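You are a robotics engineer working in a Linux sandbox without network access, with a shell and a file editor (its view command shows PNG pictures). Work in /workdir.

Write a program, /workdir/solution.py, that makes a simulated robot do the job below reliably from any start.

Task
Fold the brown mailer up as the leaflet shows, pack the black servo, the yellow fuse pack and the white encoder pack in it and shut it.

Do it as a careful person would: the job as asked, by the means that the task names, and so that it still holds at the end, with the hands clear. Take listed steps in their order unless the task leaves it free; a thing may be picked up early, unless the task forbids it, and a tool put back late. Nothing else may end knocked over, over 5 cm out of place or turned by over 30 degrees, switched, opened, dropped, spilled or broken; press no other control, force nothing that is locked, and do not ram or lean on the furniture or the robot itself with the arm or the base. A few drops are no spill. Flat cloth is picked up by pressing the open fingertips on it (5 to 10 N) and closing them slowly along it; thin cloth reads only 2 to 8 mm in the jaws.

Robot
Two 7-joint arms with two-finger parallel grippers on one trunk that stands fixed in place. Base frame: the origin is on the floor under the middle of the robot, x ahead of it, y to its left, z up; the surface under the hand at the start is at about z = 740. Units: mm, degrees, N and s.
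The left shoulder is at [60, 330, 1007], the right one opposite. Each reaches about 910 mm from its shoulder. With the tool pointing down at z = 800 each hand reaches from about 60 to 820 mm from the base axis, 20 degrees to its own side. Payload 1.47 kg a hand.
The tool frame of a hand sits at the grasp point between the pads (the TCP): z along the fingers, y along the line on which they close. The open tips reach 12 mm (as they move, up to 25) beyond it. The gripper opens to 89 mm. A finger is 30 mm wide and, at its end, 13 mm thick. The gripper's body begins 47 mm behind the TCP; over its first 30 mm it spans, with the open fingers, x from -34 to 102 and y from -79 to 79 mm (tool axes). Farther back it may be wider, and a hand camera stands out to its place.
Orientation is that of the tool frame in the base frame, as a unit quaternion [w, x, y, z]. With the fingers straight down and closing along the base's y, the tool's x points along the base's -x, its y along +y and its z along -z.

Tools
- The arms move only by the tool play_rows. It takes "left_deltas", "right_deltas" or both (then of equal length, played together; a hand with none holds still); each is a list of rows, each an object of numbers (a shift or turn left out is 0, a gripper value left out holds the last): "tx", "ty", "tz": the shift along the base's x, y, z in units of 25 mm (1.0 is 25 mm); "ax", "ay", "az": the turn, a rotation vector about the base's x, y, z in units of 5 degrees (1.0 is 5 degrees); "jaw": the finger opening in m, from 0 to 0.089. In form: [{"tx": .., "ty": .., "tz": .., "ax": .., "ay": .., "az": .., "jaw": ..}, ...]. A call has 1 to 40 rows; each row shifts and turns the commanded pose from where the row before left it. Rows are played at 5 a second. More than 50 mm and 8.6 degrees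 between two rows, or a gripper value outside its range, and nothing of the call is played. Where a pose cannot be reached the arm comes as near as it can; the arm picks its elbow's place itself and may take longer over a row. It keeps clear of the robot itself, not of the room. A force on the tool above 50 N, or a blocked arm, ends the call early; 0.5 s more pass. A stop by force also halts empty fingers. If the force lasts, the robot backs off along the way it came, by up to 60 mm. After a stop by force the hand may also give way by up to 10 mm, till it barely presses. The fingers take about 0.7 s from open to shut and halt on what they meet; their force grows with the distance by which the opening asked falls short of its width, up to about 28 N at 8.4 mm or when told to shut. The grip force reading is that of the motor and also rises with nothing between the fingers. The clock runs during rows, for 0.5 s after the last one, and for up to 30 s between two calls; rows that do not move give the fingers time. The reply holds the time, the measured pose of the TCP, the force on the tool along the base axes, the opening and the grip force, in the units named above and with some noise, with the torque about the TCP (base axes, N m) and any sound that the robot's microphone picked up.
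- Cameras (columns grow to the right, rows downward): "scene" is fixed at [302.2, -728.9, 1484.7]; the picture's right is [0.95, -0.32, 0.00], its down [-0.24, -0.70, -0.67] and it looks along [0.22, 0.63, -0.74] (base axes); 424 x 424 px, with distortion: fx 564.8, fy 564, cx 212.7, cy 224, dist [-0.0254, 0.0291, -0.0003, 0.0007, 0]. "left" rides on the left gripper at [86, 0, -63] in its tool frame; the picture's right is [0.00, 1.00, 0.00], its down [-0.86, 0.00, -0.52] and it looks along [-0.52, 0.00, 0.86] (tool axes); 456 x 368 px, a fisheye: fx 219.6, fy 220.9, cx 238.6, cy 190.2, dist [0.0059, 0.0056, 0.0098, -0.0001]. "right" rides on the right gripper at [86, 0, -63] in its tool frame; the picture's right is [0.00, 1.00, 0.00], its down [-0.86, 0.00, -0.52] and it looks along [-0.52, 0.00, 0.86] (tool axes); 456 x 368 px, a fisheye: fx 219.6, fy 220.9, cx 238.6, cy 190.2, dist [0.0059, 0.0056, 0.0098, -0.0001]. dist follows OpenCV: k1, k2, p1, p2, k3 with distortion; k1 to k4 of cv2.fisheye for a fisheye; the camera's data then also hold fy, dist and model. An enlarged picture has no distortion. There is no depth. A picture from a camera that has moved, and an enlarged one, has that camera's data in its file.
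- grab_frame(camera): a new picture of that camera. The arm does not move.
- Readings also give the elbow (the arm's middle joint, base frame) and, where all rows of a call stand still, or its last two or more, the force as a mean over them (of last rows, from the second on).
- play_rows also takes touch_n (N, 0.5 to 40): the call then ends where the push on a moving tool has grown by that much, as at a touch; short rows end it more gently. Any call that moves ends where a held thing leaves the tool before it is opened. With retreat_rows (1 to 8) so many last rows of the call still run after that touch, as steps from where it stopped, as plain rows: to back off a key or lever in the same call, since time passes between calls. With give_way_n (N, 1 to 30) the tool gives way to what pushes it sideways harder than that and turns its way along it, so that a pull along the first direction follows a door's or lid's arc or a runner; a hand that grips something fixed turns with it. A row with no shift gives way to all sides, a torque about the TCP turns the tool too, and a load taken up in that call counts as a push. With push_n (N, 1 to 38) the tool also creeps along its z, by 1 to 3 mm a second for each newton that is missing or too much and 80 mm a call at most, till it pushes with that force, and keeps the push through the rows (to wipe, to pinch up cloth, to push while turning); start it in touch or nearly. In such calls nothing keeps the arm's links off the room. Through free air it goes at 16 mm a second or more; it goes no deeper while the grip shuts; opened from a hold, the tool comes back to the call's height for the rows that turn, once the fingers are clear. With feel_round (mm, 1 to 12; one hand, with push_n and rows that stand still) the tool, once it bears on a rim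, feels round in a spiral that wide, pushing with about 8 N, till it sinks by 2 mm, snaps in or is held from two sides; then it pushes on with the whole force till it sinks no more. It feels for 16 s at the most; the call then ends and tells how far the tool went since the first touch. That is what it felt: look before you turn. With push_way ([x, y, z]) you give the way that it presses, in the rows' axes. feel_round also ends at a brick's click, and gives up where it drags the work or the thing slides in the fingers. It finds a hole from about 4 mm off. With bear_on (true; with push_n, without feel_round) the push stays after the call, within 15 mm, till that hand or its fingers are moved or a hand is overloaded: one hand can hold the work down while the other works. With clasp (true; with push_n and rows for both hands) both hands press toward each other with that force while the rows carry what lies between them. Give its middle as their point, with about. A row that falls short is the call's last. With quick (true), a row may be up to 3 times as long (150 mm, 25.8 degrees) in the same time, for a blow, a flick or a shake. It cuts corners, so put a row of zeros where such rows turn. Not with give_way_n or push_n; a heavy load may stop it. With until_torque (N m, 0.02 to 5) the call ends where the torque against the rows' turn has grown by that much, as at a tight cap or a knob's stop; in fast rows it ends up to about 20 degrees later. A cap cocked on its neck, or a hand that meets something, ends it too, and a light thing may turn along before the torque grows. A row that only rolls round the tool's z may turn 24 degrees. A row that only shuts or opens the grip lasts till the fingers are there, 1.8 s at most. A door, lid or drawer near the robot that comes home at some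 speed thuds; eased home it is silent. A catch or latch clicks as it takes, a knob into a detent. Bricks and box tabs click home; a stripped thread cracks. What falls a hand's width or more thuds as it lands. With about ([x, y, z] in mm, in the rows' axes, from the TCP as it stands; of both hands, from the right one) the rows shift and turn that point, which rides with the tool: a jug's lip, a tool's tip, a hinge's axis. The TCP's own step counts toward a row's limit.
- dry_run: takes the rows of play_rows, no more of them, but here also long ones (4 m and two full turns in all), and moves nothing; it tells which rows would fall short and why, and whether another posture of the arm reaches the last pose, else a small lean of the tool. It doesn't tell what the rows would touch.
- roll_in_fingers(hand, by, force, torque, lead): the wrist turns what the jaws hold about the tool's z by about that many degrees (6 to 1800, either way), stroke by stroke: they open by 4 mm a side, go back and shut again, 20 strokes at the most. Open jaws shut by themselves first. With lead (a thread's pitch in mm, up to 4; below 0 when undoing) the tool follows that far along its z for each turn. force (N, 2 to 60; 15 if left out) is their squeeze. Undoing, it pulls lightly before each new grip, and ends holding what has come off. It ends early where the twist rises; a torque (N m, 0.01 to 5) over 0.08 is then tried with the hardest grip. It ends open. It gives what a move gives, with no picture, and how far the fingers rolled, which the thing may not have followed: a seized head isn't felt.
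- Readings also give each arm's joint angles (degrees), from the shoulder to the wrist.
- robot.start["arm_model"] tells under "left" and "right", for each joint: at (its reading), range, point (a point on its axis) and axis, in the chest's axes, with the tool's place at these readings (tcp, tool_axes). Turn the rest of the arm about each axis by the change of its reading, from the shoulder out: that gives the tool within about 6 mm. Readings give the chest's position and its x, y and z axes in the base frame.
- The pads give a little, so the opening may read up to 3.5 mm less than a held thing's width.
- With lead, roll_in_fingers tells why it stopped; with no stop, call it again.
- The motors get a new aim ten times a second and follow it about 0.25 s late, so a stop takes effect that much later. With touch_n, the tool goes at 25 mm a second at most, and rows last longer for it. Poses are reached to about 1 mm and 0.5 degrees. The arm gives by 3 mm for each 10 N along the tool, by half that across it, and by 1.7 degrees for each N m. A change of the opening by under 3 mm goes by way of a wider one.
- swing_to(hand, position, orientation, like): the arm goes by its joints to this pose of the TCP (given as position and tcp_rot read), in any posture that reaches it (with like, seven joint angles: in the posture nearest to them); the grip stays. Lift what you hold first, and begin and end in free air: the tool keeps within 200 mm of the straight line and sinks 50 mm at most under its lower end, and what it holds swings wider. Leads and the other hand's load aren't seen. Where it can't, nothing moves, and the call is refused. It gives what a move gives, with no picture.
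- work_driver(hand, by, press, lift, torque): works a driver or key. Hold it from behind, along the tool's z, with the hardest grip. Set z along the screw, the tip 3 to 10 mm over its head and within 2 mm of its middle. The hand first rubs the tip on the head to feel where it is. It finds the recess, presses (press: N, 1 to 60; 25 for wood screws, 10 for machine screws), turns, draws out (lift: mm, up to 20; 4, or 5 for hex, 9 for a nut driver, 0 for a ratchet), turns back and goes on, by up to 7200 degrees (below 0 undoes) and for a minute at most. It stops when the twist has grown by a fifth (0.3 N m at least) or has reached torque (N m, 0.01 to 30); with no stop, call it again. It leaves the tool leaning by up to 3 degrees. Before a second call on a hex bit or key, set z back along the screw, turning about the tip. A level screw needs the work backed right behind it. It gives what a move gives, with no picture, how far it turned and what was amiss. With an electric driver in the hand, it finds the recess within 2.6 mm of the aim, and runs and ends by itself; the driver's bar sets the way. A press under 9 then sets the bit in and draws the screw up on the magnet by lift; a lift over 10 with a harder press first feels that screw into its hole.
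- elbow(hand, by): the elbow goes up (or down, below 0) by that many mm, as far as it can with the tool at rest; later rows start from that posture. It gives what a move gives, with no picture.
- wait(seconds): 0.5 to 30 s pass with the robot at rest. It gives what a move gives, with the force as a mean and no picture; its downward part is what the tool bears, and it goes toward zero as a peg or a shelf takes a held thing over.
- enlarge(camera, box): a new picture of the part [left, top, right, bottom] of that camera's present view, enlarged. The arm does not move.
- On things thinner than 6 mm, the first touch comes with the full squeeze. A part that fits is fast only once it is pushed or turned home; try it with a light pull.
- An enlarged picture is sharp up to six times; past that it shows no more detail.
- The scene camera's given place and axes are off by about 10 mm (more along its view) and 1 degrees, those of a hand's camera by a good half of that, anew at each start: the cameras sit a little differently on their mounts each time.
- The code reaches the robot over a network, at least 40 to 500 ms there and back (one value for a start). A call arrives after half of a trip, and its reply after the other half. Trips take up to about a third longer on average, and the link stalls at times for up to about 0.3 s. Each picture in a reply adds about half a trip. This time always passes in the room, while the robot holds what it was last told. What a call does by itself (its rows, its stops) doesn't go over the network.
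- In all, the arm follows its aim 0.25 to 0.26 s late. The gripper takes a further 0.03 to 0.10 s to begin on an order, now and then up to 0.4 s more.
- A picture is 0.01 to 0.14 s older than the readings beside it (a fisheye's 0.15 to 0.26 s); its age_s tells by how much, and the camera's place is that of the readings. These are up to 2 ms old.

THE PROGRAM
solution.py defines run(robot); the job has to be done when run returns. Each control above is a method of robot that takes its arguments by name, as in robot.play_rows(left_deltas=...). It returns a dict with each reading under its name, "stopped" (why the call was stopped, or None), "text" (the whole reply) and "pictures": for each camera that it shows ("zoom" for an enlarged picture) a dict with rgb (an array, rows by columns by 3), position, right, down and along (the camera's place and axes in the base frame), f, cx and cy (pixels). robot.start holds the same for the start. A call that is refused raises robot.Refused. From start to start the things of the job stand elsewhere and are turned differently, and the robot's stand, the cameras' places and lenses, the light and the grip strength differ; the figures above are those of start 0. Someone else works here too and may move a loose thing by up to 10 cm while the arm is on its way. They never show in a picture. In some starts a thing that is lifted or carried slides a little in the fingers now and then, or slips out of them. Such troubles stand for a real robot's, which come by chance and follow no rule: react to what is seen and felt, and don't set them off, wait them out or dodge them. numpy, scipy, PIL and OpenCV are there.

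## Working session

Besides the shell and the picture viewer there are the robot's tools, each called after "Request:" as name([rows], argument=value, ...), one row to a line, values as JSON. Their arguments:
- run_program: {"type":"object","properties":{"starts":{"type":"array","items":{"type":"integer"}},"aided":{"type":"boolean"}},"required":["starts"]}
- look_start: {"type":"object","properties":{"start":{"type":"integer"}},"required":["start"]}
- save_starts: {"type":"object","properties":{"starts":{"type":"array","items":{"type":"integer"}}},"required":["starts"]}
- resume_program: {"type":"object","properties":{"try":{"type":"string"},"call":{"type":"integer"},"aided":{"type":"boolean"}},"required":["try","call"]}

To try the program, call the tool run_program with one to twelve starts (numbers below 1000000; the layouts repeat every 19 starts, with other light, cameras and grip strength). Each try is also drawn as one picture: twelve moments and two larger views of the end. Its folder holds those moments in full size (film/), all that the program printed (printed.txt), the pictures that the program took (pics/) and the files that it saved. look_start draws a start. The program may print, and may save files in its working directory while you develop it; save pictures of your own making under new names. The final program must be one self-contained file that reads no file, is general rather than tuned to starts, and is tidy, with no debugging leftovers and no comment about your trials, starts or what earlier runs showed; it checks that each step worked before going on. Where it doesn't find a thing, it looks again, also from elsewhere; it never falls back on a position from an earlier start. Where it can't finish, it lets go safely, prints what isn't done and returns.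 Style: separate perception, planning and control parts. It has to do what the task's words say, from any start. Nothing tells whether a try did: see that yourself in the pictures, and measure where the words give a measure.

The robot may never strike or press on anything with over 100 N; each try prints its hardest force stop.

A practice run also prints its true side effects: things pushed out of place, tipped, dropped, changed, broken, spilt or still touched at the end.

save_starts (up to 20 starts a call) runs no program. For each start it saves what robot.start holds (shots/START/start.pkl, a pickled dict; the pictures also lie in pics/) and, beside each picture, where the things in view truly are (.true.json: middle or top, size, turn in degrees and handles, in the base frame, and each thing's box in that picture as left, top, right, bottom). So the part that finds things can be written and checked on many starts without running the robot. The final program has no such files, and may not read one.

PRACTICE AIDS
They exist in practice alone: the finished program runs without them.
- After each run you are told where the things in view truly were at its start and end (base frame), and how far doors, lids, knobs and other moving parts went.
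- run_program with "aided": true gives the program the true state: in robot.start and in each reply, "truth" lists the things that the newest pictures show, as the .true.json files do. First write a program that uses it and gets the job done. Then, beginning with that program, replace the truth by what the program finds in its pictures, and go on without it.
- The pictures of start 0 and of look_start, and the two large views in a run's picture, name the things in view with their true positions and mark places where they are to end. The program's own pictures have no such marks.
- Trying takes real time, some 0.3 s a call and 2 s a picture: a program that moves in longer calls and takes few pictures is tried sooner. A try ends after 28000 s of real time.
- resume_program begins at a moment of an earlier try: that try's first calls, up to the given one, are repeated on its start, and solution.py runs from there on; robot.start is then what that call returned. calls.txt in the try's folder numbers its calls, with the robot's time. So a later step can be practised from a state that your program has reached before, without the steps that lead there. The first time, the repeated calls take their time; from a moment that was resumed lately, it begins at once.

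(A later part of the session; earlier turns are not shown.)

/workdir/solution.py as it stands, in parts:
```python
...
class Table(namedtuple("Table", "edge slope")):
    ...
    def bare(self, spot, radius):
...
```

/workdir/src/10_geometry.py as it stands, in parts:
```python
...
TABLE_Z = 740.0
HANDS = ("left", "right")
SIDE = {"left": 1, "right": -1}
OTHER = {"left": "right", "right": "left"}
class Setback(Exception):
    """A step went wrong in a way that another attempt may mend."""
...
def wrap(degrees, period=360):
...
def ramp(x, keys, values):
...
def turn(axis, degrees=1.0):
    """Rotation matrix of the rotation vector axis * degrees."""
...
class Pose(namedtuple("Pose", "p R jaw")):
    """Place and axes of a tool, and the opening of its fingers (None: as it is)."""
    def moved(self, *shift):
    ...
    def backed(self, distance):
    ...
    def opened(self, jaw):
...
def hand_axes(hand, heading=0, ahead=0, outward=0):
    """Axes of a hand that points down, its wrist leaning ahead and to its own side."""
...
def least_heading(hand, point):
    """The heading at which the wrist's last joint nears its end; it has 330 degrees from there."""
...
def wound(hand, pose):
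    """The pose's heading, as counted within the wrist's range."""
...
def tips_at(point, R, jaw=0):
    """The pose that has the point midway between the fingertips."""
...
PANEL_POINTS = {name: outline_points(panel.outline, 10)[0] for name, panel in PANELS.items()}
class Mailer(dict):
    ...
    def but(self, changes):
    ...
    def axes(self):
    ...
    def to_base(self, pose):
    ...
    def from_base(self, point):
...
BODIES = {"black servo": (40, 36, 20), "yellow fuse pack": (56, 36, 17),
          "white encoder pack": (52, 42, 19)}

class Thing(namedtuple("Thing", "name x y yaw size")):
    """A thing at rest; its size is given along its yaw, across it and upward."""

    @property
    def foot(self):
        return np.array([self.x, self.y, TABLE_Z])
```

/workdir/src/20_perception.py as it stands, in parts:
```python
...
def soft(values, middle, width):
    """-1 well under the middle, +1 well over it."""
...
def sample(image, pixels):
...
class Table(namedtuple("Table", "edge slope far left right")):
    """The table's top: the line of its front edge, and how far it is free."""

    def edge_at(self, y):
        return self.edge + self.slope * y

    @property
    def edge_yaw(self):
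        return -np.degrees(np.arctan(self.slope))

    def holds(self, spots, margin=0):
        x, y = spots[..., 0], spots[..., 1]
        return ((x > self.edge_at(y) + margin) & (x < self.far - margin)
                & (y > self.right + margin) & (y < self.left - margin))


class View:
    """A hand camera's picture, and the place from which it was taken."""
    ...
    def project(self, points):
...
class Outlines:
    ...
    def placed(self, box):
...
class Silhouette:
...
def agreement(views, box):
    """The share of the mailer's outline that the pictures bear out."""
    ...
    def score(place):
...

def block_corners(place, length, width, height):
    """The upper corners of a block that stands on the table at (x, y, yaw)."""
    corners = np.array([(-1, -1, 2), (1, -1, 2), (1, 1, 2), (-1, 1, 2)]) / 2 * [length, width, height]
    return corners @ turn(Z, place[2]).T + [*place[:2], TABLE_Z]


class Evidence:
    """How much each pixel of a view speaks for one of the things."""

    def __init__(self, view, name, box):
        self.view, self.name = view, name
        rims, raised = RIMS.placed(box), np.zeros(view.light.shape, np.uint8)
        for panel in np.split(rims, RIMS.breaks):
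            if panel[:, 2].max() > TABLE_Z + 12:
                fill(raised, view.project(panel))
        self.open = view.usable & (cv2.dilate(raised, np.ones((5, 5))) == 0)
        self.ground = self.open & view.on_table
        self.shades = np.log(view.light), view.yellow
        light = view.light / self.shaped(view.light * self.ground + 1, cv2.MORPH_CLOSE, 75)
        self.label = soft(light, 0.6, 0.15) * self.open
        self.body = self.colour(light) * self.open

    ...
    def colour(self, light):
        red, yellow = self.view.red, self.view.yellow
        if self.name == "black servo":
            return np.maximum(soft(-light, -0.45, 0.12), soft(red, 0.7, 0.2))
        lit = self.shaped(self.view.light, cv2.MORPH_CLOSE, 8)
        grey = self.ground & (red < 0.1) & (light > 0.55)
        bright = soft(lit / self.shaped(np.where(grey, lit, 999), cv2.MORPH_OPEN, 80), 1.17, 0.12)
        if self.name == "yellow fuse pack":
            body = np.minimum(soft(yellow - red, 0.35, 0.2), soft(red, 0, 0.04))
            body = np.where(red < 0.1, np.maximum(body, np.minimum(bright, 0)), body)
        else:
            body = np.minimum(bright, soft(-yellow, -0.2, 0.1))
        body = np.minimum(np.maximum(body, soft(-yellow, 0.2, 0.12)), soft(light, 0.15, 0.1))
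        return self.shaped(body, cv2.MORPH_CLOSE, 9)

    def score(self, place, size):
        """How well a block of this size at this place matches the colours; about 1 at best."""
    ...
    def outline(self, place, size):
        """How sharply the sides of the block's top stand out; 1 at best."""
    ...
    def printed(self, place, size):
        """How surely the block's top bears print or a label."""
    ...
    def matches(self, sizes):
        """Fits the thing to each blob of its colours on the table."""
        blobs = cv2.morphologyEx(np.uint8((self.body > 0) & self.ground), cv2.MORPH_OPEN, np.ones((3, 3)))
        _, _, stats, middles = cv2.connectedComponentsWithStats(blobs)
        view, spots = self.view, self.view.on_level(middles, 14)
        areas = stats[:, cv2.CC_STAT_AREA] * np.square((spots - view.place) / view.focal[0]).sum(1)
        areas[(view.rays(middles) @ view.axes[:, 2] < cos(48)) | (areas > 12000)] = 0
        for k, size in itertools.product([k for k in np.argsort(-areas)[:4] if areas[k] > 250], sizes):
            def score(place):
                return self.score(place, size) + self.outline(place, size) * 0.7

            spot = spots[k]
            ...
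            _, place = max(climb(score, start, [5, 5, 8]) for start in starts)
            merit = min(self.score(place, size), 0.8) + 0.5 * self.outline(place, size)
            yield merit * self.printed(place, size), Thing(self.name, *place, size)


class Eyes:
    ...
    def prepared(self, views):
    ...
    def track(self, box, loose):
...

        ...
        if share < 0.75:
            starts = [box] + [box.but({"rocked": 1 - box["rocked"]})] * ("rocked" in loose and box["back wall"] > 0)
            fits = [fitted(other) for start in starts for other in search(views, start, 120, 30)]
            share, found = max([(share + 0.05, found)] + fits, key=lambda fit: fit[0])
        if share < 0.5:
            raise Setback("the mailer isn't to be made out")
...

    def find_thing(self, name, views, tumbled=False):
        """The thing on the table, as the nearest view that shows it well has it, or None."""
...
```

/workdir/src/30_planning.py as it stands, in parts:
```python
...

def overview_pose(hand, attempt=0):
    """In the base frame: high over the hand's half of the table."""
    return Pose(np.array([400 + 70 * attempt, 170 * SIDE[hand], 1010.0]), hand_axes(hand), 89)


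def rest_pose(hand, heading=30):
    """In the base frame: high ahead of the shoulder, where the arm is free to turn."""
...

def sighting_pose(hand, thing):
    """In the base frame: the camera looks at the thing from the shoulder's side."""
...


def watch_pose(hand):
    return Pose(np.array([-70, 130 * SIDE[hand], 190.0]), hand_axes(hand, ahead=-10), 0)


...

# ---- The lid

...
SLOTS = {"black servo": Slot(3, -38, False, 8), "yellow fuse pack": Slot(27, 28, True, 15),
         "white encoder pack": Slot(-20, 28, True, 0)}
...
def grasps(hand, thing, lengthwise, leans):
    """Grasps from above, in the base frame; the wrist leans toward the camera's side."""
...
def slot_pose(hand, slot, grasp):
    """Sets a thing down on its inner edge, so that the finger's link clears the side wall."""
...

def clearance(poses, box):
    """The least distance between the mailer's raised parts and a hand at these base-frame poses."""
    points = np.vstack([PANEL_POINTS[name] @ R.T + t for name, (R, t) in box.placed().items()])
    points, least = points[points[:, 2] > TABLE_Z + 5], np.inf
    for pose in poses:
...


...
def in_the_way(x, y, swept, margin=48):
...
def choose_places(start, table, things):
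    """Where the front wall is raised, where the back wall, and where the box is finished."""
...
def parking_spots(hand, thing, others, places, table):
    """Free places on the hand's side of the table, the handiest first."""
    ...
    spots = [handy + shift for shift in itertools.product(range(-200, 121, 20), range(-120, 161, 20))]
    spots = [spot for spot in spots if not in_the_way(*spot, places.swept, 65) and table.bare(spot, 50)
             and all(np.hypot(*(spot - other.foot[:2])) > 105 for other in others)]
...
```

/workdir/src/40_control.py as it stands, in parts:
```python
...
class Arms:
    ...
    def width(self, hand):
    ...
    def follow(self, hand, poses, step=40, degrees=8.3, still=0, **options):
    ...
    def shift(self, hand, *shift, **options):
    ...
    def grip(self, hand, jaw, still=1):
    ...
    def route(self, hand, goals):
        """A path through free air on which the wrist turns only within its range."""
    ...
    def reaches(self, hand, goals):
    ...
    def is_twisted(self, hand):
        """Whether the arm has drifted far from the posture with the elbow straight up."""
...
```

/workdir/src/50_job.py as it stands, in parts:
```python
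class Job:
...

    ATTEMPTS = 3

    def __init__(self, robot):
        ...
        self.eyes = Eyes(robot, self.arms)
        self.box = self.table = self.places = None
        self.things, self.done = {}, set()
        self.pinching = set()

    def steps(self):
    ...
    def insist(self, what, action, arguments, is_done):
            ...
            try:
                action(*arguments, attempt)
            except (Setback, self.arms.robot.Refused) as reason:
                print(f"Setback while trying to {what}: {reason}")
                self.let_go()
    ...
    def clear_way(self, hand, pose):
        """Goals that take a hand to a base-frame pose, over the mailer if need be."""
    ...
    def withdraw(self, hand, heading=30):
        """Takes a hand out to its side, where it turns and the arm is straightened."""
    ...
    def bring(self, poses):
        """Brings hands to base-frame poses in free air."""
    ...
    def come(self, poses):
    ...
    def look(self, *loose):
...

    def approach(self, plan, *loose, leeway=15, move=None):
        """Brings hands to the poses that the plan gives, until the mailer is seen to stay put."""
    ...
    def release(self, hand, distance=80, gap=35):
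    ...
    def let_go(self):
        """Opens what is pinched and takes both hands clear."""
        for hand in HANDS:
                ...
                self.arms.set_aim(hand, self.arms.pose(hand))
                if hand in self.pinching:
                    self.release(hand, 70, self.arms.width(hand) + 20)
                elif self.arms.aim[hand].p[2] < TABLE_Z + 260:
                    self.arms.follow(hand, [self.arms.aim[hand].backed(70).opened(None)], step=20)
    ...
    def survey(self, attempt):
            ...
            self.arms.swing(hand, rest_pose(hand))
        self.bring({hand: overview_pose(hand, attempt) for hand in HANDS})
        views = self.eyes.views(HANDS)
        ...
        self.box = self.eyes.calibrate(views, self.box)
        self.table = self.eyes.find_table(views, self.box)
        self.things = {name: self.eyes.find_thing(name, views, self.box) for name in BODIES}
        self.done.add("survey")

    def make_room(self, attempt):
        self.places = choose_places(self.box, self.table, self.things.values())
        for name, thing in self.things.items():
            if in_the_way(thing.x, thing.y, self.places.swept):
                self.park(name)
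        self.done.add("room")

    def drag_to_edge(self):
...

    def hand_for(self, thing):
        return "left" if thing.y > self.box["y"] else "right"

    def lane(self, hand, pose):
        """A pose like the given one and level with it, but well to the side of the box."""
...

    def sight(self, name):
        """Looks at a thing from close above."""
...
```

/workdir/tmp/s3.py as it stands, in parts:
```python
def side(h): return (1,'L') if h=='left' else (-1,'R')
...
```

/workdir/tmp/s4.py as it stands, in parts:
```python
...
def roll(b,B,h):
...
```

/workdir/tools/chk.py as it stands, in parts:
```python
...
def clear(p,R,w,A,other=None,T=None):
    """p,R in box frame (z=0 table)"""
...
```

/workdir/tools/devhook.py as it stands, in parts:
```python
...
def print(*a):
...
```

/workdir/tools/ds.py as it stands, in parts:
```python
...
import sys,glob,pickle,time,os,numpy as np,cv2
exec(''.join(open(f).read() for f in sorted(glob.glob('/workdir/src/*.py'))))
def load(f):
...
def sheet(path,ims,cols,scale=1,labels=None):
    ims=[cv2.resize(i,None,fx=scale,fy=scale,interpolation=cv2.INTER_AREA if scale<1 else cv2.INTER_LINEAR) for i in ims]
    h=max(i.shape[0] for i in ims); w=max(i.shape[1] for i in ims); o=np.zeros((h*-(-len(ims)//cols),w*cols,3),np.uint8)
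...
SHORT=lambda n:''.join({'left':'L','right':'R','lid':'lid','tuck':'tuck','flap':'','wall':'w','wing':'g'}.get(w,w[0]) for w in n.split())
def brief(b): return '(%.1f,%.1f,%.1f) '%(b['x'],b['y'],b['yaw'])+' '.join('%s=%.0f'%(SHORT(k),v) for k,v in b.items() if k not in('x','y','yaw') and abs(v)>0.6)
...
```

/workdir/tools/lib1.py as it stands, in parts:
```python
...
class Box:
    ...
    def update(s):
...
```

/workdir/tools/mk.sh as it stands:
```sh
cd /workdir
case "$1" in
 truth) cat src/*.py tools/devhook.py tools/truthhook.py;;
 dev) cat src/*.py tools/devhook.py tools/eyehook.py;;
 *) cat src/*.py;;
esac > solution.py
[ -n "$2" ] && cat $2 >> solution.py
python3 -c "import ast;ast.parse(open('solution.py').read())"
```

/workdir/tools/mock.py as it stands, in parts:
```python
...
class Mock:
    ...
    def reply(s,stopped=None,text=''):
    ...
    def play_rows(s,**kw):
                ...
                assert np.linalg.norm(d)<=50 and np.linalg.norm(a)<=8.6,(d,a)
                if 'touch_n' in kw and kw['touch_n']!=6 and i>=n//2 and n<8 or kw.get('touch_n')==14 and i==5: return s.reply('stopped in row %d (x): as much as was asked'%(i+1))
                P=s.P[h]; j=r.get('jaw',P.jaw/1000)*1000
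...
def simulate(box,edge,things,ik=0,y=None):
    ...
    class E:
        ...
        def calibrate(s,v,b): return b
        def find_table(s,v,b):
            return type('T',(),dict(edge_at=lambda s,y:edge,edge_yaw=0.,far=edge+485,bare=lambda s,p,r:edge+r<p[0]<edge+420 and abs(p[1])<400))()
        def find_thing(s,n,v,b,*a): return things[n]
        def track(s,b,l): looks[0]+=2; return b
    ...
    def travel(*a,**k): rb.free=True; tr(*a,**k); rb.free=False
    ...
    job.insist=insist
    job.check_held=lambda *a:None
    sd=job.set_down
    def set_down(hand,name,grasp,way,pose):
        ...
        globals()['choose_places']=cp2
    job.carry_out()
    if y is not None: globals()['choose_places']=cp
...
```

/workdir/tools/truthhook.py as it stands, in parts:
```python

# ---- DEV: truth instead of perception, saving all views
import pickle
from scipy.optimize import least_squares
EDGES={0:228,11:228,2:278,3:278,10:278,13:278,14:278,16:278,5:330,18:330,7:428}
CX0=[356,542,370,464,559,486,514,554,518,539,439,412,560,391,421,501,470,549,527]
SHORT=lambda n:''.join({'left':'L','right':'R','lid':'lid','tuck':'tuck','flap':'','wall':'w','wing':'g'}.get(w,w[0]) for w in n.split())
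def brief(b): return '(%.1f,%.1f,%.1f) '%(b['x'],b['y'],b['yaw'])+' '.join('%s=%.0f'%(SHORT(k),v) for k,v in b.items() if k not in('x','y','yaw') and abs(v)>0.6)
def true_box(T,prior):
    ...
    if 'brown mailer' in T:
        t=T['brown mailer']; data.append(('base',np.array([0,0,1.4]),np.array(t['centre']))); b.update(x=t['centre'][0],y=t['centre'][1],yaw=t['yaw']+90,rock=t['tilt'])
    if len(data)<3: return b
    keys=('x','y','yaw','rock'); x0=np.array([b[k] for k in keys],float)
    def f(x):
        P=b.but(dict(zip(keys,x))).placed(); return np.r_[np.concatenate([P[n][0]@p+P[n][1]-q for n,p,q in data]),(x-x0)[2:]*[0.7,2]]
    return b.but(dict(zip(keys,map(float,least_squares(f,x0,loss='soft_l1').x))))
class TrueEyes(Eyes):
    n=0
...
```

```bash
cd /workdir; cp -r src old/src_$(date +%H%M); cat > tools/ed.py <<'EOF'
class F:
    def __init__(s,n): s.p='/workdir/src/'+{'g':'10_geometry','p':'20_perception','l':'30_planning','c':'40_control','j':'50_job'}[n]+'.py'; s.t=open(s.p).read()
    def __enter__(s): return s
    def __exit__(s,e,*a):
        if e is None: open(s.p,'w').write(s.t)
    def rep(s,a,b):
        assert s.t.count(a)==1,(s.t.count(a),a); s.t=s.t.replace(a,b)
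    def span(s,a,b,new):
        assert s.t.count(a)==1,(s.t.count(a),a); i=s.t.index(a); j=s.t.index(b,i+1) if b else len(s.t); s.t=s.t[:i]+new+s.t[j:]
EOF
python3 - <<'EOF'
exec(open('/workdir/tools/ed.py').read())
with F('p') as f:
    f.span('def block_corners(','class Evidence:','')
    f.rep("self.label = soft(light, 0.6, 0.15) * self.open","self.label = np.maximum(soft(light, 0.6, 0.15), 0.7 * soft(view.red, 0.7, 0.2) - 0.3) * self.open")
    f.rep("""        if self.name == "black servo":
            body = np.where""","""        if self.name == "black servo" and size == BODIES[self.name]:
            body = np.where""")
    f.rep("""            merit = min(self.score(place, size), 0.8) + 0.5 * self.outline(place, size)
            yield merit * self.printed(place, size), Thing(self.name, *place, size)
""","""            outline = self.outline(place, size)
            trust = max(self.printed(place, size), ramp(outline, [0.35, 0.62], [0, 0.9]))
            yield (min(self.score(place, size), 0.8) + outline / 2) * trust, Thing(self.name, *place, size)


def area_in_box(view, box, name):
    \"\"\"How many square mm of the thing's colour show through the box's opening.\"\"\"
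    u, v = np.meshgrid(np.arange(-50, 51, 2.0), np.arange(-76, 77, 2.0))
    pixels = view.project(np.dstack([u, v, np.full_like(u, 21)]) @ box.axes.T + box.origin)
    eye = box.from_base(view.place)
    to_rim = 44 / (eye[2] - 21)
    shown = ((np.abs(u + (eye[0] - u) * to_rim) < 54) & (np.abs(v + (eye[1] - v) * to_rim) < 80)
             & (sample(view.usable, pixels) > 0.9))
    red, yellow, light = (sample(image, pixels) for image in (view.red, view.yellow, view.light))
    light /= np.percentile(view.light[view.usable], 60)
    if name == "black servo":
        found = light < 0.2
    elif name == "yellow fuse pack":
        found = (yellow - red > 0.6) & (light > 0.35)
    else:
        white = np.uint8((red < 0.13) & (yellow < 0.25) & (light > 0.4) & shown)
        white = cv2.morphologyEx(white, cv2.MORPH_CLOSE, np.ones((3, 3)))
        found = cv2.morphologyEx(white, cv2.MORPH_OPEN, np.ones((9, 9))) > 0
    return 4 * (found & shown).sum()
""")
    f.span('    def find_thing(self',None,'''    def find_thing(self, name, views, box):
        """The thing on the table, as the nearest view that shows it well has it, or None."""
        a, b, c = BODIES[name]
        matches, evidence = [], [Evidence(view, name, box) for view in views]
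        for sizes, doubt in (([(a, b, c)], 0), ([(a, c, b), (b, c, a)], 0.15)):
            matches += [(merit - doubt - np.linalg.norm(thing.foot - seen.view.place) / 1000, thing)
                        for seen in evidence for merit, thing in seen.matches(sizes)
                        if merit - doubt > (0.88 if name == "black servo" else 0.58)]
            if matches and (len(views) > 1 or max(matches)[0] > 0.85):
                break
        return max(matches)[1] if matches else None

    def is_packed(self, name, box):
        return max(area_in_box(view, box, name) for view in self.views(HANDS)) > 500
''')
    f.rep("""            starts = [box] + [box.but({"rocked": 1 - box["rocked"]})] * ("rocked" in loose and box["back wall"] > 0)
""","""            starts = [box]
            if "rocked" in loose and box["back wall"] > 0:
                starts.append(box.but({"rocked": 1 - box["rocked"]}))
""")
with F('g') as f:
    f.rep('''class Thing(namedtuple''','''def block_corners(place, length, width, height):
    """The upper corners of a block that stands on the table at (x, y, yaw)."""
    corners = np.array([(-1, -1, 2), (1, -1, 2), (1, 1, 2), (-1, 1, 2)]) / 2 * [length, width, height]
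    return corners @ turn(Z, place[2]).T + [*place[:2], TABLE_Z]


class Thing(namedtuple''')
    f.t+='''
    @property
    def rim(self):
        corners = block_corners((self.x, self.y, self.yaw), *self.size)
        return np.vstack(np.linspace(corners, np.roll(corners, 1, axis=0), 5, endpoint=False))
'''
with F('l') as f:
    f.rep("table.bare(spot, 50)","table.holds(spot, 50)")
    f.span('def sighting_pose(','def watch_pose(','''def sighting_pose(hand, spot, height=150):
    """In the base frame: the camera looks at a spot of the table from the shoulder's side."""
    way = spot - [60, 330 * SIDE[hand], TABLE_Z]
    point = spot - way * max(0, 1 - 660 / np.linalg.norm(way)) + Z * height
    return Pose(point, hand_axes(hand, max(0, least_heading(hand, point) + 8)), 89)


def search_spots(box, table):
    """Spots on both sides of the mailer, from above which the whole table can be seen."""
    return [np.array([x, box["y"] + y, TABLE_Z]) for x in (max(table.edge + 80, 370), table.edge + 290)
            for y in (250, 420, -250, -480)]


''')
    f.rep('''def clearance(poses, box):
    """The least distance between the mailer's raised parts and a hand at these base-frame poses."""
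    points = np.vstack([PANEL_POINTS[name] @ R.T + t for name, (R, t) in box.placed().items()])
''','''def clearance(poses, box, things=()):
    """How near a hand at these base-frame poses comes to the mailer's raised parts and to things."""
    points = np.vstack([PANEL_POINTS[name] @ R.T + t for name, (R, t) in box.placed().items()]
                       + [thing.rim for thing in things])
''')
with F('j') as f:
    f.rep("    ATTEMPTS = 3\n","    ATTEMPTS = 4\n")
    f.rep("""        self.box = self.table = self.places = None
        self.things, self.done = {}, set()
        self.pinching = set()
""","""        self.box = self.places = None
        self.things, self.done = {}, set()
        self.pinching, self.picked_at = set(), {}
""")
    f.rep("""            try:
                action(*arguments, attempt)
""","""            try:
                if attempt and "survey" in self.done:
                    self.take_stock()
                if not is_done():
                    action(*arguments, attempt)
""")
    f.rep('''    def approach(self, plan''','''    def take_stock(self):
        """Looks at the mailer afresh, from high above."""
        self.bring({hand: overview_pose(hand, self.box["x"] - 110) for hand in HANDS})
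        self.look("rocked", "back wall", "front wall")

    def approach(self, plan''')
    f.rep("overview_pose(hand, attempt) for hand in HANDS})","overview_pose(hand, 400 + 50 * attempt) for hand in HANDS})")
    f.rep("""                if hand in self.pinching:
                    self.release(hand, 70, self.arms.width(hand) + 20)
""","""                if hand in self.picked_at:
                    self.put_back(hand)
                elif hand in self.pinching:
                    self.release(hand, 70, self.arms.width(hand) + 20)
""")
    f.rep('"""Opens what is pinched and takes both hands clear."""','"""Puts back what is carried, opens what is pinched and takes both hands clear."""')
    f.rep("""        self.table = self.eyes.find_table(views, self.box)
        self.things = {name: self.eyes.find_thing(name, views, self.box) for name in BODIES}
""","""        for name in BODIES:
            self.things[name] = (self.eyes.find_thing(name, views, self.box)
                                 or self.search_table(name, self.box.origin))
""")
    f.rep("choose_places(self.box, self.table,","choose_places(self.box, self.eyes.table,")
    f.span("    def hand_for(self","    def lane(",'''    def hand_for(self, spot):
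        return "left" if spot[1] > self.box["y"] else "right"

    def neighbours(self, name):
        return [thing for thing in self.things.values() if thing.name not in self.done | {name}]

''')
    f.span("    def sight(self","    # ---- The lid",'''    def look_for(self, name, spot, height):
        """Looks at a spot of the table from above; gives the thing if it is to be seen there."""
        hand = self.hand_for(spot)
        pose = sighting_pose(hand, spot, height)
        self.bring({OTHER[hand]: rest_pose(OTHER[hand])})
        self.arms.travel({hand: self.clear_way(hand, self.lane(hand, self.arms.aim[hand]))})
        if self.arms.is_twisted(hand):
            self.withdraw(hand)
        self.arms.travel({hand: [self.lane(hand, pose)]})
        self.arms.travel({hand: self.clear_way(hand, pose)})
        return self.eyes.find_thing(name, self.eyes.views([hand]), self.box)

    def search_table(self, name, last_seen):
        for spot in sorted(search_spots(self.box, self.eyes.table), key=lambda s: np.linalg.norm(s - last_seen)):
            thing = self.look_for(name, spot, 210)
            if thing:
                return thing
        raise Setback(f"the {name} isn't to be seen")

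    def sight(self, name):
        """Looks at a thing from close above, and tells which hand is to take it."""
        for _ in range(4):
            spot = self.things[name].foot
            thing = self.look_for(name, spot, 150)
            self.things[name] = thing or self.search_table(name, spot)
            if thing and np.linalg.norm(thing.foot - spot) < 60:
                return self.hand_for(spot)
        raise Setback(f"the {name} doesn't stay where it was seen")

    def pick(self, hand, name, choices):
        """Takes the thing with the first of the grasps that is free and in reach, if any is."""
        for _ in range(4):
            thing = self.things[name]
            for grasp in sorted(choices(thing), key=lambda g: wound(hand, g.pose) > 200):
                pose = grasp.pose.opened(min(grasp.width + 24, 85))
                way = [pose.backed(75), pose]
                if (0 < wound(hand, way[0]) - least_heading(hand, way[0].p) < 330
                        and clearance(self.arms.route(hand, way), self.box, self.neighbours(name)) > 6
                        and self.arms.reaches(hand, way)):
                    break
            else:
                return None
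            self.arms.travel({hand: way[:1]})
            seen = self.eyes.find_thing(name, self.eyes.views([hand]), self.box)
            if seen is None:
                raise Setback(f"the {name} is no longer where it was seen")
            self.things[name] = seen
            if (np.linalg.norm(seen.foot - thing.foot) < 12 and abs(wrap(seen.yaw - thing.yaw, 180)) < 9
                    and seen.size == thing.size):
                break
        else:
            raise Setback(f"the {name} doesn't stay where it was seen")
        pose = pose.moved(seen.foot - thing.foot)
        self.arms.follow(hand, [pose.backed(45)])
        if self.arms.follow(hand, [pose], step=5, touch_n=6):
            raise Setback(f"a finger met something beside the {name}")
        self.picked_at[hand] = pose
        self.arms.grip(hand, 0, still=2)
        self.check_held(hand, name, grasp)
        return grasp

    def check_held(self, hand, name, grasp):
        if not grasp.width - 9 < self.arms.width(hand) < grasp.width + 7:
            raise Setback(f"the {name} isn't in the fingers")

    def lower(self, hand, pose):
        """Lowers what a hand carries until it rests, and lets go of it."""
        pose = pose.opened(None)
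        self.arms.follow(hand, [pose.backed(4), pose.moved(0, 0, -3)], step=5, touch_n=3, carrying=True)
        if self.arms.aim[hand].p[2] > pose.p[2] + 30:
            raise Setback("what the hand carries has met something too soon")
        self.arms.grip(hand, self.arms.width(hand) + 9)
        del self.picked_at[hand]
        self.arms.follow(hand, [self.arms.aim[hand].backed(95)], step=20)

    def carry(self, hand, name, grasp, way, pose):
        self.arms.shift(hand, 0, 0, 85, step=20, carrying=True)
        self.arms.travel({hand: [goal.opened(None) for goal in way + [pose.backed(85)]]}, carrying=True)
        self.check_held(hand, name, grasp)
        self.lower(hand, pose)

    def put_back(self, hand):
        """Returns what a hand carries to where it was taken from."""
        pose = self.picked_at[hand].opened(None)
        if self.arms.width(hand) < 10:
            del self.picked_at[hand]
            self.arms.follow(hand, [self.arms.aim[hand].backed(70).opened(None)], step=20)
            return
        if np.linalg.norm(self.arms.aim[hand].p - pose.p) > 20:
            self.arms.follow(hand, [self.arms.aim[hand].backed(50).opened(None)], step=20)
            self.arms.travel({hand: self.clear_way(hand, pose.backed(70))})
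        self.lower(hand, pose)

    def park(self, name):
        """Puts a thing at a free and handy place on the table."""
        hand = self.sight(name)
        spots = parking_spots(hand, self.things[name], self.neighbours(name), self.places, self.eyes.table)
        if not spots:
            raise Setback(f"there is no free place for the {name}")
        ways = (False,) if name == "black servo" else (False, True)
        grasp = self.pick(hand, name, lambda thing: [
            grasp for leans in ((0,), (18, -18)) for lengthwise in ways
            for grasp in grasps(hand, thing, lengthwise, leans)])
        if grasp is None:
            raise Setback(f"the {name} can't be reached")
        lengthwise = grasp.width == self.things[name].size[0]
        R = hand_axes(hand, 30 if lengthwise == SLOTS[name].lengthwise else 120, -grasp.lean)
        self.carry(hand, name, grasp, [], tips_at([*spots[0], TABLE_Z + grasp.height], R, grasp.width))
        self.things[name] = (self.eyes.find_thing(name, self.eyes.views([hand]), self.box)
                             or self.search_table(name, np.append(spots[0], TABLE_Z)))

    def look_in(self, hand, name):
        self.come({hand: watch_pose(hand)})
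        self.look()
        if self.eyes.is_packed(name, self.box):
            self.done.add(name)

    def pack(self, name, attempt):
        slot = SLOTS[name]
        if attempt:
            self.look_in("left", name)
            if name in self.done:
                return
            for other in self.neighbours(name):
                if np.linalg.norm(other.foot - self.things[name].foot) < 85:
                    self.park(other.name)
        for _ in range(2):
            hand = self.sight(name)
            grasp = self.pick(hand, name, lambda thing: grasps(
                hand, thing, slot.lengthwise, (slot.lean, slot.lean + 10)))
            if grasp is not None:
                break
            self.park(name)
        else:
            raise Setback(f"the {name} can't be reached")
        pose = self.box.to_base(slot_pose(hand, slot, grasp))
        way = [self.lane(hand, self.arms.aim[hand]), self.lane(hand, pose.backed(85))]
        self.carry(hand, name, grasp, way, pose)
        self.look_in(hand, name)

''')
with F('l') as f:
    f.rep('''def overview_pose(hand, attempt=0):''','''def overview_pose(hand, x):''')
    f.rep("np.array([400 + 70 * attempt, 170","np.array([max(x, 360), 170")
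with F('j') as f:
    f.rep("""        for name, thing in self.things.items():
            if in_the_way(thing.x, thing.y, self.places.swept):
                self.park(name)
        self.done.add("room")
""","""        def blocking():
            return [name for name, thing in self.things.items() if in_the_way(thing.x, thing.y, self.places.swept)]

        for name in blocking()[::-1 if attempt % 2 else 1]:
            self.park(name)
        if not blocking():
            self.done.add("room")
""")
    f.rep("""        self.places = choose_places(self.box, self.eyes.table, self.things.values())
        def blocking():
            return [name for name, thing in self.things.items() if in_the_way(thing.x, thing.y, self.places.swept)]

""","""        def blocking():
            return [name for name, thing in self.things.items() if in_the_way(thing.x, thing.y, self.places.swept)]

        self.places = choose_places(self.box, self.eyes.table, self.things.values())
""")
t=open('tools/truthhook.py').read()
head=t[:t.index('class TrueEyes')].replace('truth instead of perception','perception logged against truth').replace("EDGES={0:228,11:228,2:278,3:278,10:278,13:278,14:278,16:278,5:330,18:330,7:428}\n","").replace("CX0=[356,542,370,464,559,486,514,554,518,539,439,412,560,391,421,501,470,549,527]\n","")
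head=head.replace(",rock=t['tilt'])",",rocked=t['tilt']/max(b['back wall'],5))").replace("keys=('x','y','yaw','rock')","keys=('x','y','yaw','rocked')").replace("(x-x0)[2:]*[0.7,2]","(x-x0)[2:]*[0.7,50]")
open('tools/eyehook.py','w').write(head+'''_Eyes=Eyes
class LogEyes(_Eyes):
    n=0; all={}
    def views(s,hands):
        out=[]; s.T={}; poses={k:s.arms.pose(k) for k in HANDS}
        for h in hands:
            r=s.robot.grab_frame(camera=h); c=dict(r['pictures'][h]); s.T.update({t['name']:t for t in r.get('truth',[])})
            v=View(h,c,poses); c['rgb']=cv2.imencode('.png',c['rgb'])[1].tobytes(); c['hand']=h; c['poses']={k:tuple(p) for k,p in poses.items()}; v.raw=c; out.append(v)
        s.all={**s.all,**s.T}; s.last=out
        return s.prepared(out)
    def save(s,kind,views,**d):
        LogEyes.n+=1; d={k:(dict(v) if isinstance(v,Mailer) else v) for k,v in d.items()}
        pickle.dump(dict(kind=kind,T=s.T,views=[v.raw for v in views],eyes=(s.mounts,s.whites,s.table and tuple(s.table)),**d),open('v%03d_%s.pkl'%(LogEyes.n,kind),'wb'))
    def diff(s,b,T):
        if not s.T: return ''
        return ' | err %s '%np.round([b[k]-T[k] for k in('x','y','yaw')],1)+' '.join('%s%+.0f'%(SHORT(k),b[k]-T[k]) for k in T if k not in('x','y','yaw') and abs(b[k]-T[k])>(0.6 if k=='rocked' else 3.5))
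    def find_blank(s,views): s.save('blank',views); return _Eyes.find_blank(s,views)
    def calibrate(s,views,box):
        T=true_box(s.all,box); s.save('calib',views,true=T,all=s.all); b=_Eyes.calibrate(s,views,box); print('start',brief(b),s.diff(b,T),np.round(s.table,2)); return b
    def find_thing(s,name,views,box):
        s.save('thing',views,name=name,box=box,all=s.all); th=_Eyes.find_thing(s,name,views,box); t=s.all.get(name)
        print('  v%d'%LogEyes.n,name,th and (np.round(th[1:4]).tolist(),th.size),t and th and 'err %s tilt %s'%(np.round([th.x-t['centre'][0],th.y-t['centre'][1],wrap(th.yaw-t['yaw'],180)]),t['tilt']) or t and t['centre'] or ''); return th
    def track(s,box,loose):
        b=None
        try: b=_Eyes.track(s,box,loose); return b
        finally:
            T=true_box(s.T,b or box); s.save('track',s.last,prior=box,loose=loose,true=T,found=b)
            print('  v%d t%.0f'%(LogEyes.n,s.arms.reply['clock']),b and 'ag%.2f '%agreement(s.last,b)+brief(b)+s.diff(b,T) or 'LOST '+brief(T))
    def is_packed(s,name,box):
        r=_Eyes.is_packed(s,name,box); t=s.all.get(name); s.save('packed',s.last,name=name,box=box)
        print('   packed',name,r,[[int(area_in_box(v,box,n)) for v in s.last] for n in BODIES],t and (box.from_base(np.array(t['centre'])).round(),t['yaw'],t['tilt'])); return r
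Eyes=LogEyes
''')
m=open('tools/mock.py').read()
a=m.index("        def find_table(s,v,b):"); b=m.index("        def find_thing(")
m=m[:a]+"        table=Table(edge,0.,edge+470,450,-620)\n"+m[b:]
m=m.replace("SIZES","BODIES").replace("job.set_down","job.carry").replace("    job.check_held=","    job.check_held=").replace("kw['touch_n']!=6 and i>=n//2 and n<8","kw['touch_n']!=6 and i>=n//2 and n<8")
open('tools/mock.py','w').write(m)
EOF
sed -i 's/    ims=\[cv2.resize(i,None/    ims=[cv2.resize(i,None/' tools/ds.py
export OMP_NUM_THREADS=1 OPENBLAS_NUM_THREADS=1; sh tools/mk.sh dev; time python3 tools/mock.py 0 0 1 4 6 9 10 12 13 14 17
```

```text
== layout 0
   put black servo [558. 280. 769.]
   put yellow fuse pack [458. 320. 769.]
   put white encoder pack [ 558. -340.  769.]
The mailer is folded, packed and shut.
edge 228 at [(323, -80), (393, -20), (468, -20)] t 639 calls 277 pics 89
  crease the back wall         l beam     -13  self.slip_under("left", start)
  raise the front wall         hands      -16  self.go(hand, *sweep(pose, 130, peak), step=2.5, still=3)
  raise the front wall         l beam     -13  self.slip_under(hand, pose(first))
== layout 1
The mailer is folded, packed and shut.
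edge 378 at [(473, 40), (473, 40), (470, 40)] t 524 calls 227 pics 78
  raise the front wall         hands      -16  self.go(hand, *sweep(pose, 130, peak), step=2.5, still=3)
  pack the yellow fuse pack    l box       -3  grasp = self.pick(hand, name, lambda thing: grasps(
== layout 4
The mailer is folded, packed and shut.
edge 378 at [(473, -20), (473, -20), (470, -20)] t 519 calls 227 pics 78
  raise the front wall         hands      -16  self.go(hand, *sweep(pose, 130, peak), step=2.5, still=3)
== layout 6
   put yellow fuse pack [560. 280. 769.]
The mailer is folded, packed and shut.
edge 378 at [(473, -20), (473, -20), (470, -20)] t 552 calls 241 pics 81
  raise the front wall         hands      -16  self.go(hand, *sweep(pose, 130, peak), step=2.5, still=3)
== layout 9
The mailer is folded, packed and shut.
edge 378 at [(473, -40), (473, -40), (470, -40)] t 530 calls 227 pics 78
  raise the front wall         hands      -16  self.go(hand, *sweep(pose, 130, peak), step=2.5, still=3)
== layout 10
   put white encoder pack [ 560. -320.  769.]
The mailer is folded, packed and shut.
edge 278 at [(373, -40), (443, -20), (470, -20)] t 578 calls 250 pics 83
  raise the front wall         hands      -16  self.go(hand, *sweep(pose, 130, peak), step=2.5, still=3)
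== layout 12
   put black servo [560. 300. 769.]
   put yellow fuse pack [640. 220. 769.]
The mailer is folded, packed and shut.
edge 378 at [(473, 0), (473, 0), (470, 0)] t 591 calls 254 pics 84
  raise the front wall         hands      -16  self.go(hand, *sweep(pose, 130, peak), step=2.5, still=3)
== layout 13
The mailer is folded, packed and shut.
edge 278 at [(373, -40), (443, -20), (470, -20)] t 548 calls 236 pics 80
  raise the front wall         hands      -16  self.go(hand, *sweep(pose, 130, peak), step=2.5, still=3)
== layout 14
   put black servo [560. 280. 769.]
   put yellow fuse pack [460. 320. 769.]
The mailer is folded, packed and shut.
edge 278 at [(373, -40), (443, -20), (470, -20)] t 608 calls 263 pics 86
  raise the front wall         hands      -16  self.go(hand, *sweep(pose, 130, peak), step=2.5, still=3)
== layout 17
   put yellow fuse pack [500. 320. 769.]
The mailer is folded, packed and shut.
edge 378 at [(473, -20), (473, -20), (470, -20)] t 560 calls 241 pics 81
  raise the front wall         hands      -16  self.go(hand, *sweep(pose, 130, peak), step=2.5, still=3)
real	1m50.039s
user	1m44.488s
sys	0m0.217s
```

Request:
run_program(starts=[0,1,4,6,9,10,12,13,14,17], aided=true)

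```text
start 0: the program ran to its end; ended at 797 s after 422 calls; force stops 0; side effects: none; picture: runs/054_start0/film.png
truly, at the start (base frame, mm): brown mailer middle [356.0, -134.0, 741.0], turned -90.0 degrees; black servo middle [473.0, 146.0, 750.0], turned -175.0 degrees; brown mailer inside top [360.0, -134.0, 743.0], turned -90.0 degrees; yellow fuse pack middle [428.0, 229.0, 748.0], turned -87.0 degrees; white encoder pack middle [274.0, -335.0, 749.0], turned 87.0 degrees; brown mailer right back ear middle [444.0, -243.0, 741.0], turned to 0.0 degrees (shut 90.0, open 0.0); brown mailer right lid wing middle [532.0, -233.0, 741.0], turned to 0.0 degrees (shut 90.0, open 0.0); brown mailer back wall middle [444.0, -133.0, 741.0], turned to -0.0 degrees (shut 90.0, open 0.0); brown mailer right outer wall middle [357.0, -254.0, 741.0], turned to -0.0 degrees (shut 90.0, open 0.0); brown mailer right wall top middle [357.0, -289.0, 741.0], turned to 0.0 degrees (shut 90.0, open 0.0); brown mailer lid middle [530.0, -132.0, 741.0], turned to -0.0 degrees (shut 90.0, open 0.0); brown mailer right inner wall middle [358.0, -323.0, 741.0], turned to 0.0 degrees (shut 90.0, open 0.0); brown mailer left inner wall middle [354.0, 55.0, 741.0], turned to 0.0 degrees (shut 90.0, open 0.0); brown mailer left wall top middle [355.0, 21.0, 741.0], turned to 0.0 degrees (shut 90.0, open 0.0); brown mailer tuck flap middle [613.0, -132.0, 741.0], turned to -0.0 degrees (shut 90.0, open 0.0); brown mailer left back ear middle [442.0, -23.0, 741.0], turned to 0.0 degrees (shut 90.0, open 0.0)
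truly, at the end (base frame, mm): brown mailer middle [465.0, -20.0, 741.0], turned -88.0 degrees; brown mailer right wall top middle [468.0, -105.0, 805.0], turned to 85.0 degrees (shut 90.0, open 0.0); brown mailer left wall top middle [463.0, 65.0, 805.0], turned to 84.2 degrees (shut 90.0, open 0.0); brown mailer left front ear middle [429.0, 64.0, 773.0], turned to 89.5 degrees (shut 90.0, open 0.0); brown mailer right front ear middle [434.0, -106.0, 773.0], turned to 89.5 degrees (shut 90.0, open 0.0); brown mailer right lid wing middle [472.0, -97.0, 782.0], turned to 89.9 degrees (shut 90.0, open 0.0); brown mailer left lid wing middle [468.0, 55.0, 782.0], turned to 94.0 degrees (shut 90.0, open 0.0); brown mailer right outer wall middle [468.0, -109.0, 773.0], turned to 89.5 degrees (shut 90.0, open 0.0); brown mailer left outer wall middle [462.0, 68.0, 773.0], turned to 89.5 degrees (shut 90.0, open 0.0); brown mailer right inner wall middle [468.0, -102.0, 774.0], turned to 94.3 degrees (shut 90.0, open 0.0); brown mailer left inner wall middle [463.0, 61.0, 774.0], turned to 95.1 degrees (shut 90.0, open 0.0); brown mailer lid middle [471.0, -20.0, 805.0], turned to 92.6 degrees (shut 90.0, open 0.0); brown mailer tuck flap middle [414.0, -22.0, 778.0], turned to 86.1 degrees (shut 90.0, open 0.0); brown mailer front wall middle [407.0, -22.0, 773.0], turned to 86.0 degrees (shut 90.0, open 0.0); brown mailer back wall middle [524.0, -18.0, 773.0], turned to 86.5 degrees (shut 90.0, open 0.0); mailer leaflet middle [800.0, -126.0, 873.0], turned -90.0 degrees
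truly, parts that move: brown mailer right back ear turns from 90 (shut) to 0 (open) degrees: 0 at the start, 0 to 160.3 on the way, 89.5 at the end; brown mailer right lid wing turns from 90 (shut) to 0 (open) degrees: 0 at the start, 0 to 163.6 on the way, 89.9 at the end; brown mailer back wall turns from 90 (shut) to 0 (open) degrees: -0 at the start, -0 to 86.9 on the way, 86.5 at the end; brown mailer right outer wall turns from 90 (shut) to 0 (open) degrees: -0 at the start, -0 to 90.4 on the way, 89.5 at the end; brown mailer right wall top turns from 90 (shut) to 0 (open) degrees: 0 at the start, 0 to 99 on the way, 85 at the end; brown mailer lid turns from 90 (shut) to 0 (open) degrees: -0 at the start, -0.6 to 92.6 on the way, 92.6 at the end; brown mailer right inner wall turns from 90 (shut) to 0 (open) degrees: 0 at the start, -0.2 to 109.1 on the way, 94.3 at the end; brown mailer left inner wall turns from 90 (shut) to 0 (open) degrees: 0 at the start, 0 to 109 on the way, 95.1 at the end
The mailer is folded, packed and shut.

start 1: the program ran to its end; ended at 668 s after 358 calls; force stops 0; side effects: none; picture: runs/054_start1/film.png
truly, at the start (base frame, mm): brown mailer middle [542.0, -58.0, 741.0], turned -60.0 degrees; black servo middle [568.0, 365.0, 750.0], turned -113.0 degrees; brown mailer inside top [546.0, -56.0, 743.0], turned -60.0 degrees; yellow fuse pack middle [611.0, 239.0, 748.0], turned 115.0 degrees; white encoder pack middle [464.0, -270.0, 749.0], turned -50.0 degrees; brown mailer front wall middle [467.0, -102.0, 741.0], turned to 0.0 degrees (shut 90.0, open 0.0); brown mailer right front ear middle [522.0, -196.0, 741.0], turned to -0.0 degrees (shut 90.0, open 0.0); brown mailer left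 front ear middle [412.0, -6.0, 741.0], turned to -0.0 degrees (shut 90.0, open 0.0); brown mailer right outer wall middle [602.0, -162.0, 741.0], turned to -0.0 degrees (shut 90.0, open 0.0); brown mailer right wall top middle [620.0, -192.0, 741.0], turned to 0.0 degrees (shut 90.0, open 0.0); brown mailer left outer wall middle [483.0, 46.0, 741.0], turned to -0.0 degrees (shut 90.0, open 0.0); brown mailer left inner wall middle [448.0, 106.0, 741.0], turned to 0.0 degrees (shut 90.0, open 0.0); brown mailer right inner wall middle [637.0, -222.0, 741.0], turned to 0.0 degrees (shut 90.0, open 0.0); brown mailer left wall top middle [465.0, 76.0, 741.0], turned to 0.0 degrees (shut 90.0, open 0.0); brown mailer back wall middle [619.0, -14.0, 741.0], turned to -0.0 degrees (shut 90.0, open 0.0); brown mailer right back ear middle [673.0, -110.0, 741.0], turned to 0.0 degrees (shut 90.0, open 0.0)
truly, at the end (base frame, mm): brown mailer middle [480.0, 36.0, 741.0], turned -87.0 degrees; brown mailer right wall top middle [484.0, -49.0, 805.0], turned to 81.6 degrees (shut 90.0, open 0.0); brown mailer left wall top middle [475.0, 121.0, 805.0], turned to 83.8 degrees (shut 90.0, open 0.0); brown mailer right front ear middle [451.0, -51.0, 773.0], turned to 89.5 degrees (shut 90.0, open 0.0); brown mailer left front ear middle [441.0, 119.0, 773.0], turned to 89.5 degrees (shut 90.0, open 0.0); brown mailer right lid wing middle [487.0, -39.0, 785.0], turned to 94.0 degrees (shut 90.0, open 0.0); brown mailer left lid wing middle [479.0, 112.0, 785.0], turned to 92.9 degrees (shut 90.0, open 0.0); brown mailer right outer wall middle [485.0, -52.0, 773.0], turned to 89.6 degrees (shut 90.0, open 0.0); brown mailer right inner wall middle [484.0, -45.0, 775.0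], turned to 97.7 degrees (shut 90.0, open 0.0); brown mailer left outer wall middle [475.0, 125.0, 773.0], turned to 89.6 degrees (shut 90.0, open 0.0); brown mailer left inner wall middle [475.0, 117.0, 774.0], turned to 95.5 degrees (shut 90.0, open 0.0); brown mailer lid middle [485.0, 36.0, 808.0], turned to 89.6 degrees (shut 90.0, open 0.0); brown mailer tuck flap middle [428.0, 33.0, 784.0], turned to 88.3 degrees (shut 90.0, open 0.0); brown mailer front wall middle [421.0, 33.0, 773.0], turned to 85.8 degrees (shut 90.0, open 0.0); brown mailer back wall middle [538.0, 39.0, 773.0], turned to 86.5 degrees (shut 90.0, open 0.0)
truly, parts that move: brown mailer front wall turns from 90 (shut) to 0 (open) degrees: 0 at the start, 0 to 147.1 on the way, 85.8 at the end; brown mailer right front ear turns from 90 (shut) to 0 (open) degrees: -0 at the start, -27.9 to 159.6 on the way, 89.5 at the end; brown mailer left front ear turns from 90 (shut) to 0 (open) degrees: -0 at the start, -27.9 to 159.2 on the way, 89.5 at the end; brown mailer right outer wall turns from 90 (shut) to 0 (open) degrees: -0 at the start, -0 to 90.4 on the way, 89.6 at the end; brown mailer right wall top turns from 90 (shut) to 0 (open) degrees: 0 at the start, 0 to 98.8 on the way, 81.6 at the end; brown mailer left outer wall turns from 90 (shut) to 0 (open) degrees: -0 at the start, -0 to 90.4 on the way, 89.6 at the end; brown mailer left inner wall turns from 90 (shut) to 0 (open) degrees: 0 at the start, -0.4 to 109.1 on the way, 95.5 at the end; brown mailer right inner wall turns from 90 (shut) to 0 (open) degrees: 0 at the start, -0.3 to 109 on the way, 97.7 at the end
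The mailer is folded, packed and shut.

start 4: the program ran to its end; ended at 798 s after 461 calls; force stops 0; side effects: none; picture: runs/054_start4/film.png
truly, at the start (base frame, mm): brown mailer middle [559.0, -42.0, 741.0], turned -124.0 degrees; black servo middle [548.0, 271.0, 750.0], turned 51.0 degrees; brown mailer inside top [562.0, -44.0, 743.0], turned -124.0 degrees; yellow fuse pack middle [459.0, 298.0, 748.0], turned 174.0 degrees; white encoder pack middle [555.0, -302.0, 749.0], turned 59.0 degrees; brown mailer right wall top middle [472.0, -170.0, 741.0], turned to 0.0 degrees (shut 90.0, open 0.0); brown mailer right inner wall middle [453.0, -199.0, 741.0], turned to 0.0 degrees (shut 90.0, open 0.0); brown mailer right outer wall middle [491.0, -142.0, 741.0], turned to -0.0 degrees (shut 90.0, open 0.0); brown mailer right front ear middle [425.0, -85.0, 741.0], turned to -0.0 degrees (shut 90.0, open 0.0); brown mailer right back ear middle [569.0, -182.0, 741.0], turned to 0.0 degrees (shut 90.0, open 0.0); brown mailer front wall middle [486.0, 7.0, 741.0], turned to 0.0 degrees (shut 90.0, open 0.0); brown mailer left front ear middle [548.0, 97.0, 741.0], turned to -0.0 degrees (shut 90.0, open 0.0); brown mailer back wall middle [632.0, -91.0, 741.0], turned to -0.0 degrees (shut 90.0, open 0.0); brown mailer right lid wing middle [647.0, -223.0, 741.0], turned to 0.0 degrees (shut 90.0, open 0.0); brown mailer left outer wall middle [626.0, 57.0, 741.0], turned to -0.0 degrees (shut 90.0, open 0.0); brown mailer left wall top middle [645.0, 86.0, 741.0], turned to 0.0 degrees (shut 90.0, open 0.0)
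truly, at the end (base frame, mm): brown mailer middle [497.0, -17.0, 741.0], turned -93.0 degrees; black servo middle [498.0, -57.0, 753.0], turned -2.0 degrees; brown mailer inside top [501.0, -17.0, 743.0], turned -93.0 degrees; yellow fuse pack middle [510.0, 17.0, 751.0], turned 89.0 degrees; white encoder pack middle [467.0, 13.0, 752.0], turned 90.0 degrees; brown mailer tuck flap middle [443.0, -14.0, 868.0], turned to 45.5 degrees (shut 90.0, open 0.0); brown mailer left lid wing middle [503.0, 59.0, 820.0], turned to 92.6 degrees (shut 90.0, open 0.0); brown mailer right lid wing middle [495.0, -94.0, 820.0], turned to 90.0 degrees (shut 90.0, open 0.0); brown mailer left wall top middle [502.0, 69.0, 805.0], turned to 83.0 degrees (shut 90.0, open 0.0); brown mailer right wall top middle [493.0, -102.0, 805.0], turned to 81.6 degrees (shut 90.0, open 0.0); brown mailer lid middle [513.0, -17.0, 838.0], turned to 54.8 degrees (shut 90.0, open 0.0); brown mailer left front ear middle [467.0, 70.0, 774.0], turned to 89.5 degrees (shut 90.0, open 0.0); brown mailer left outer wall middle [502.0, 72.0, 773.0], turned to 89.6 degrees (shut 90.0, open 0.0); brown mailer left inner wall middle [501.0, 65.0, 774.0], turned to 96.3 degrees (shut 90.0, open 0.0); brown mailer right inner wall middle [494.0, -98.0, 775.0], turned to 97.7 degrees (shut 90.0, open 0.0); brown mailer right outer wall middle [493.0, -105.0, 773.0], turned to 89.6 degrees (shut 90.0, open 0.0)
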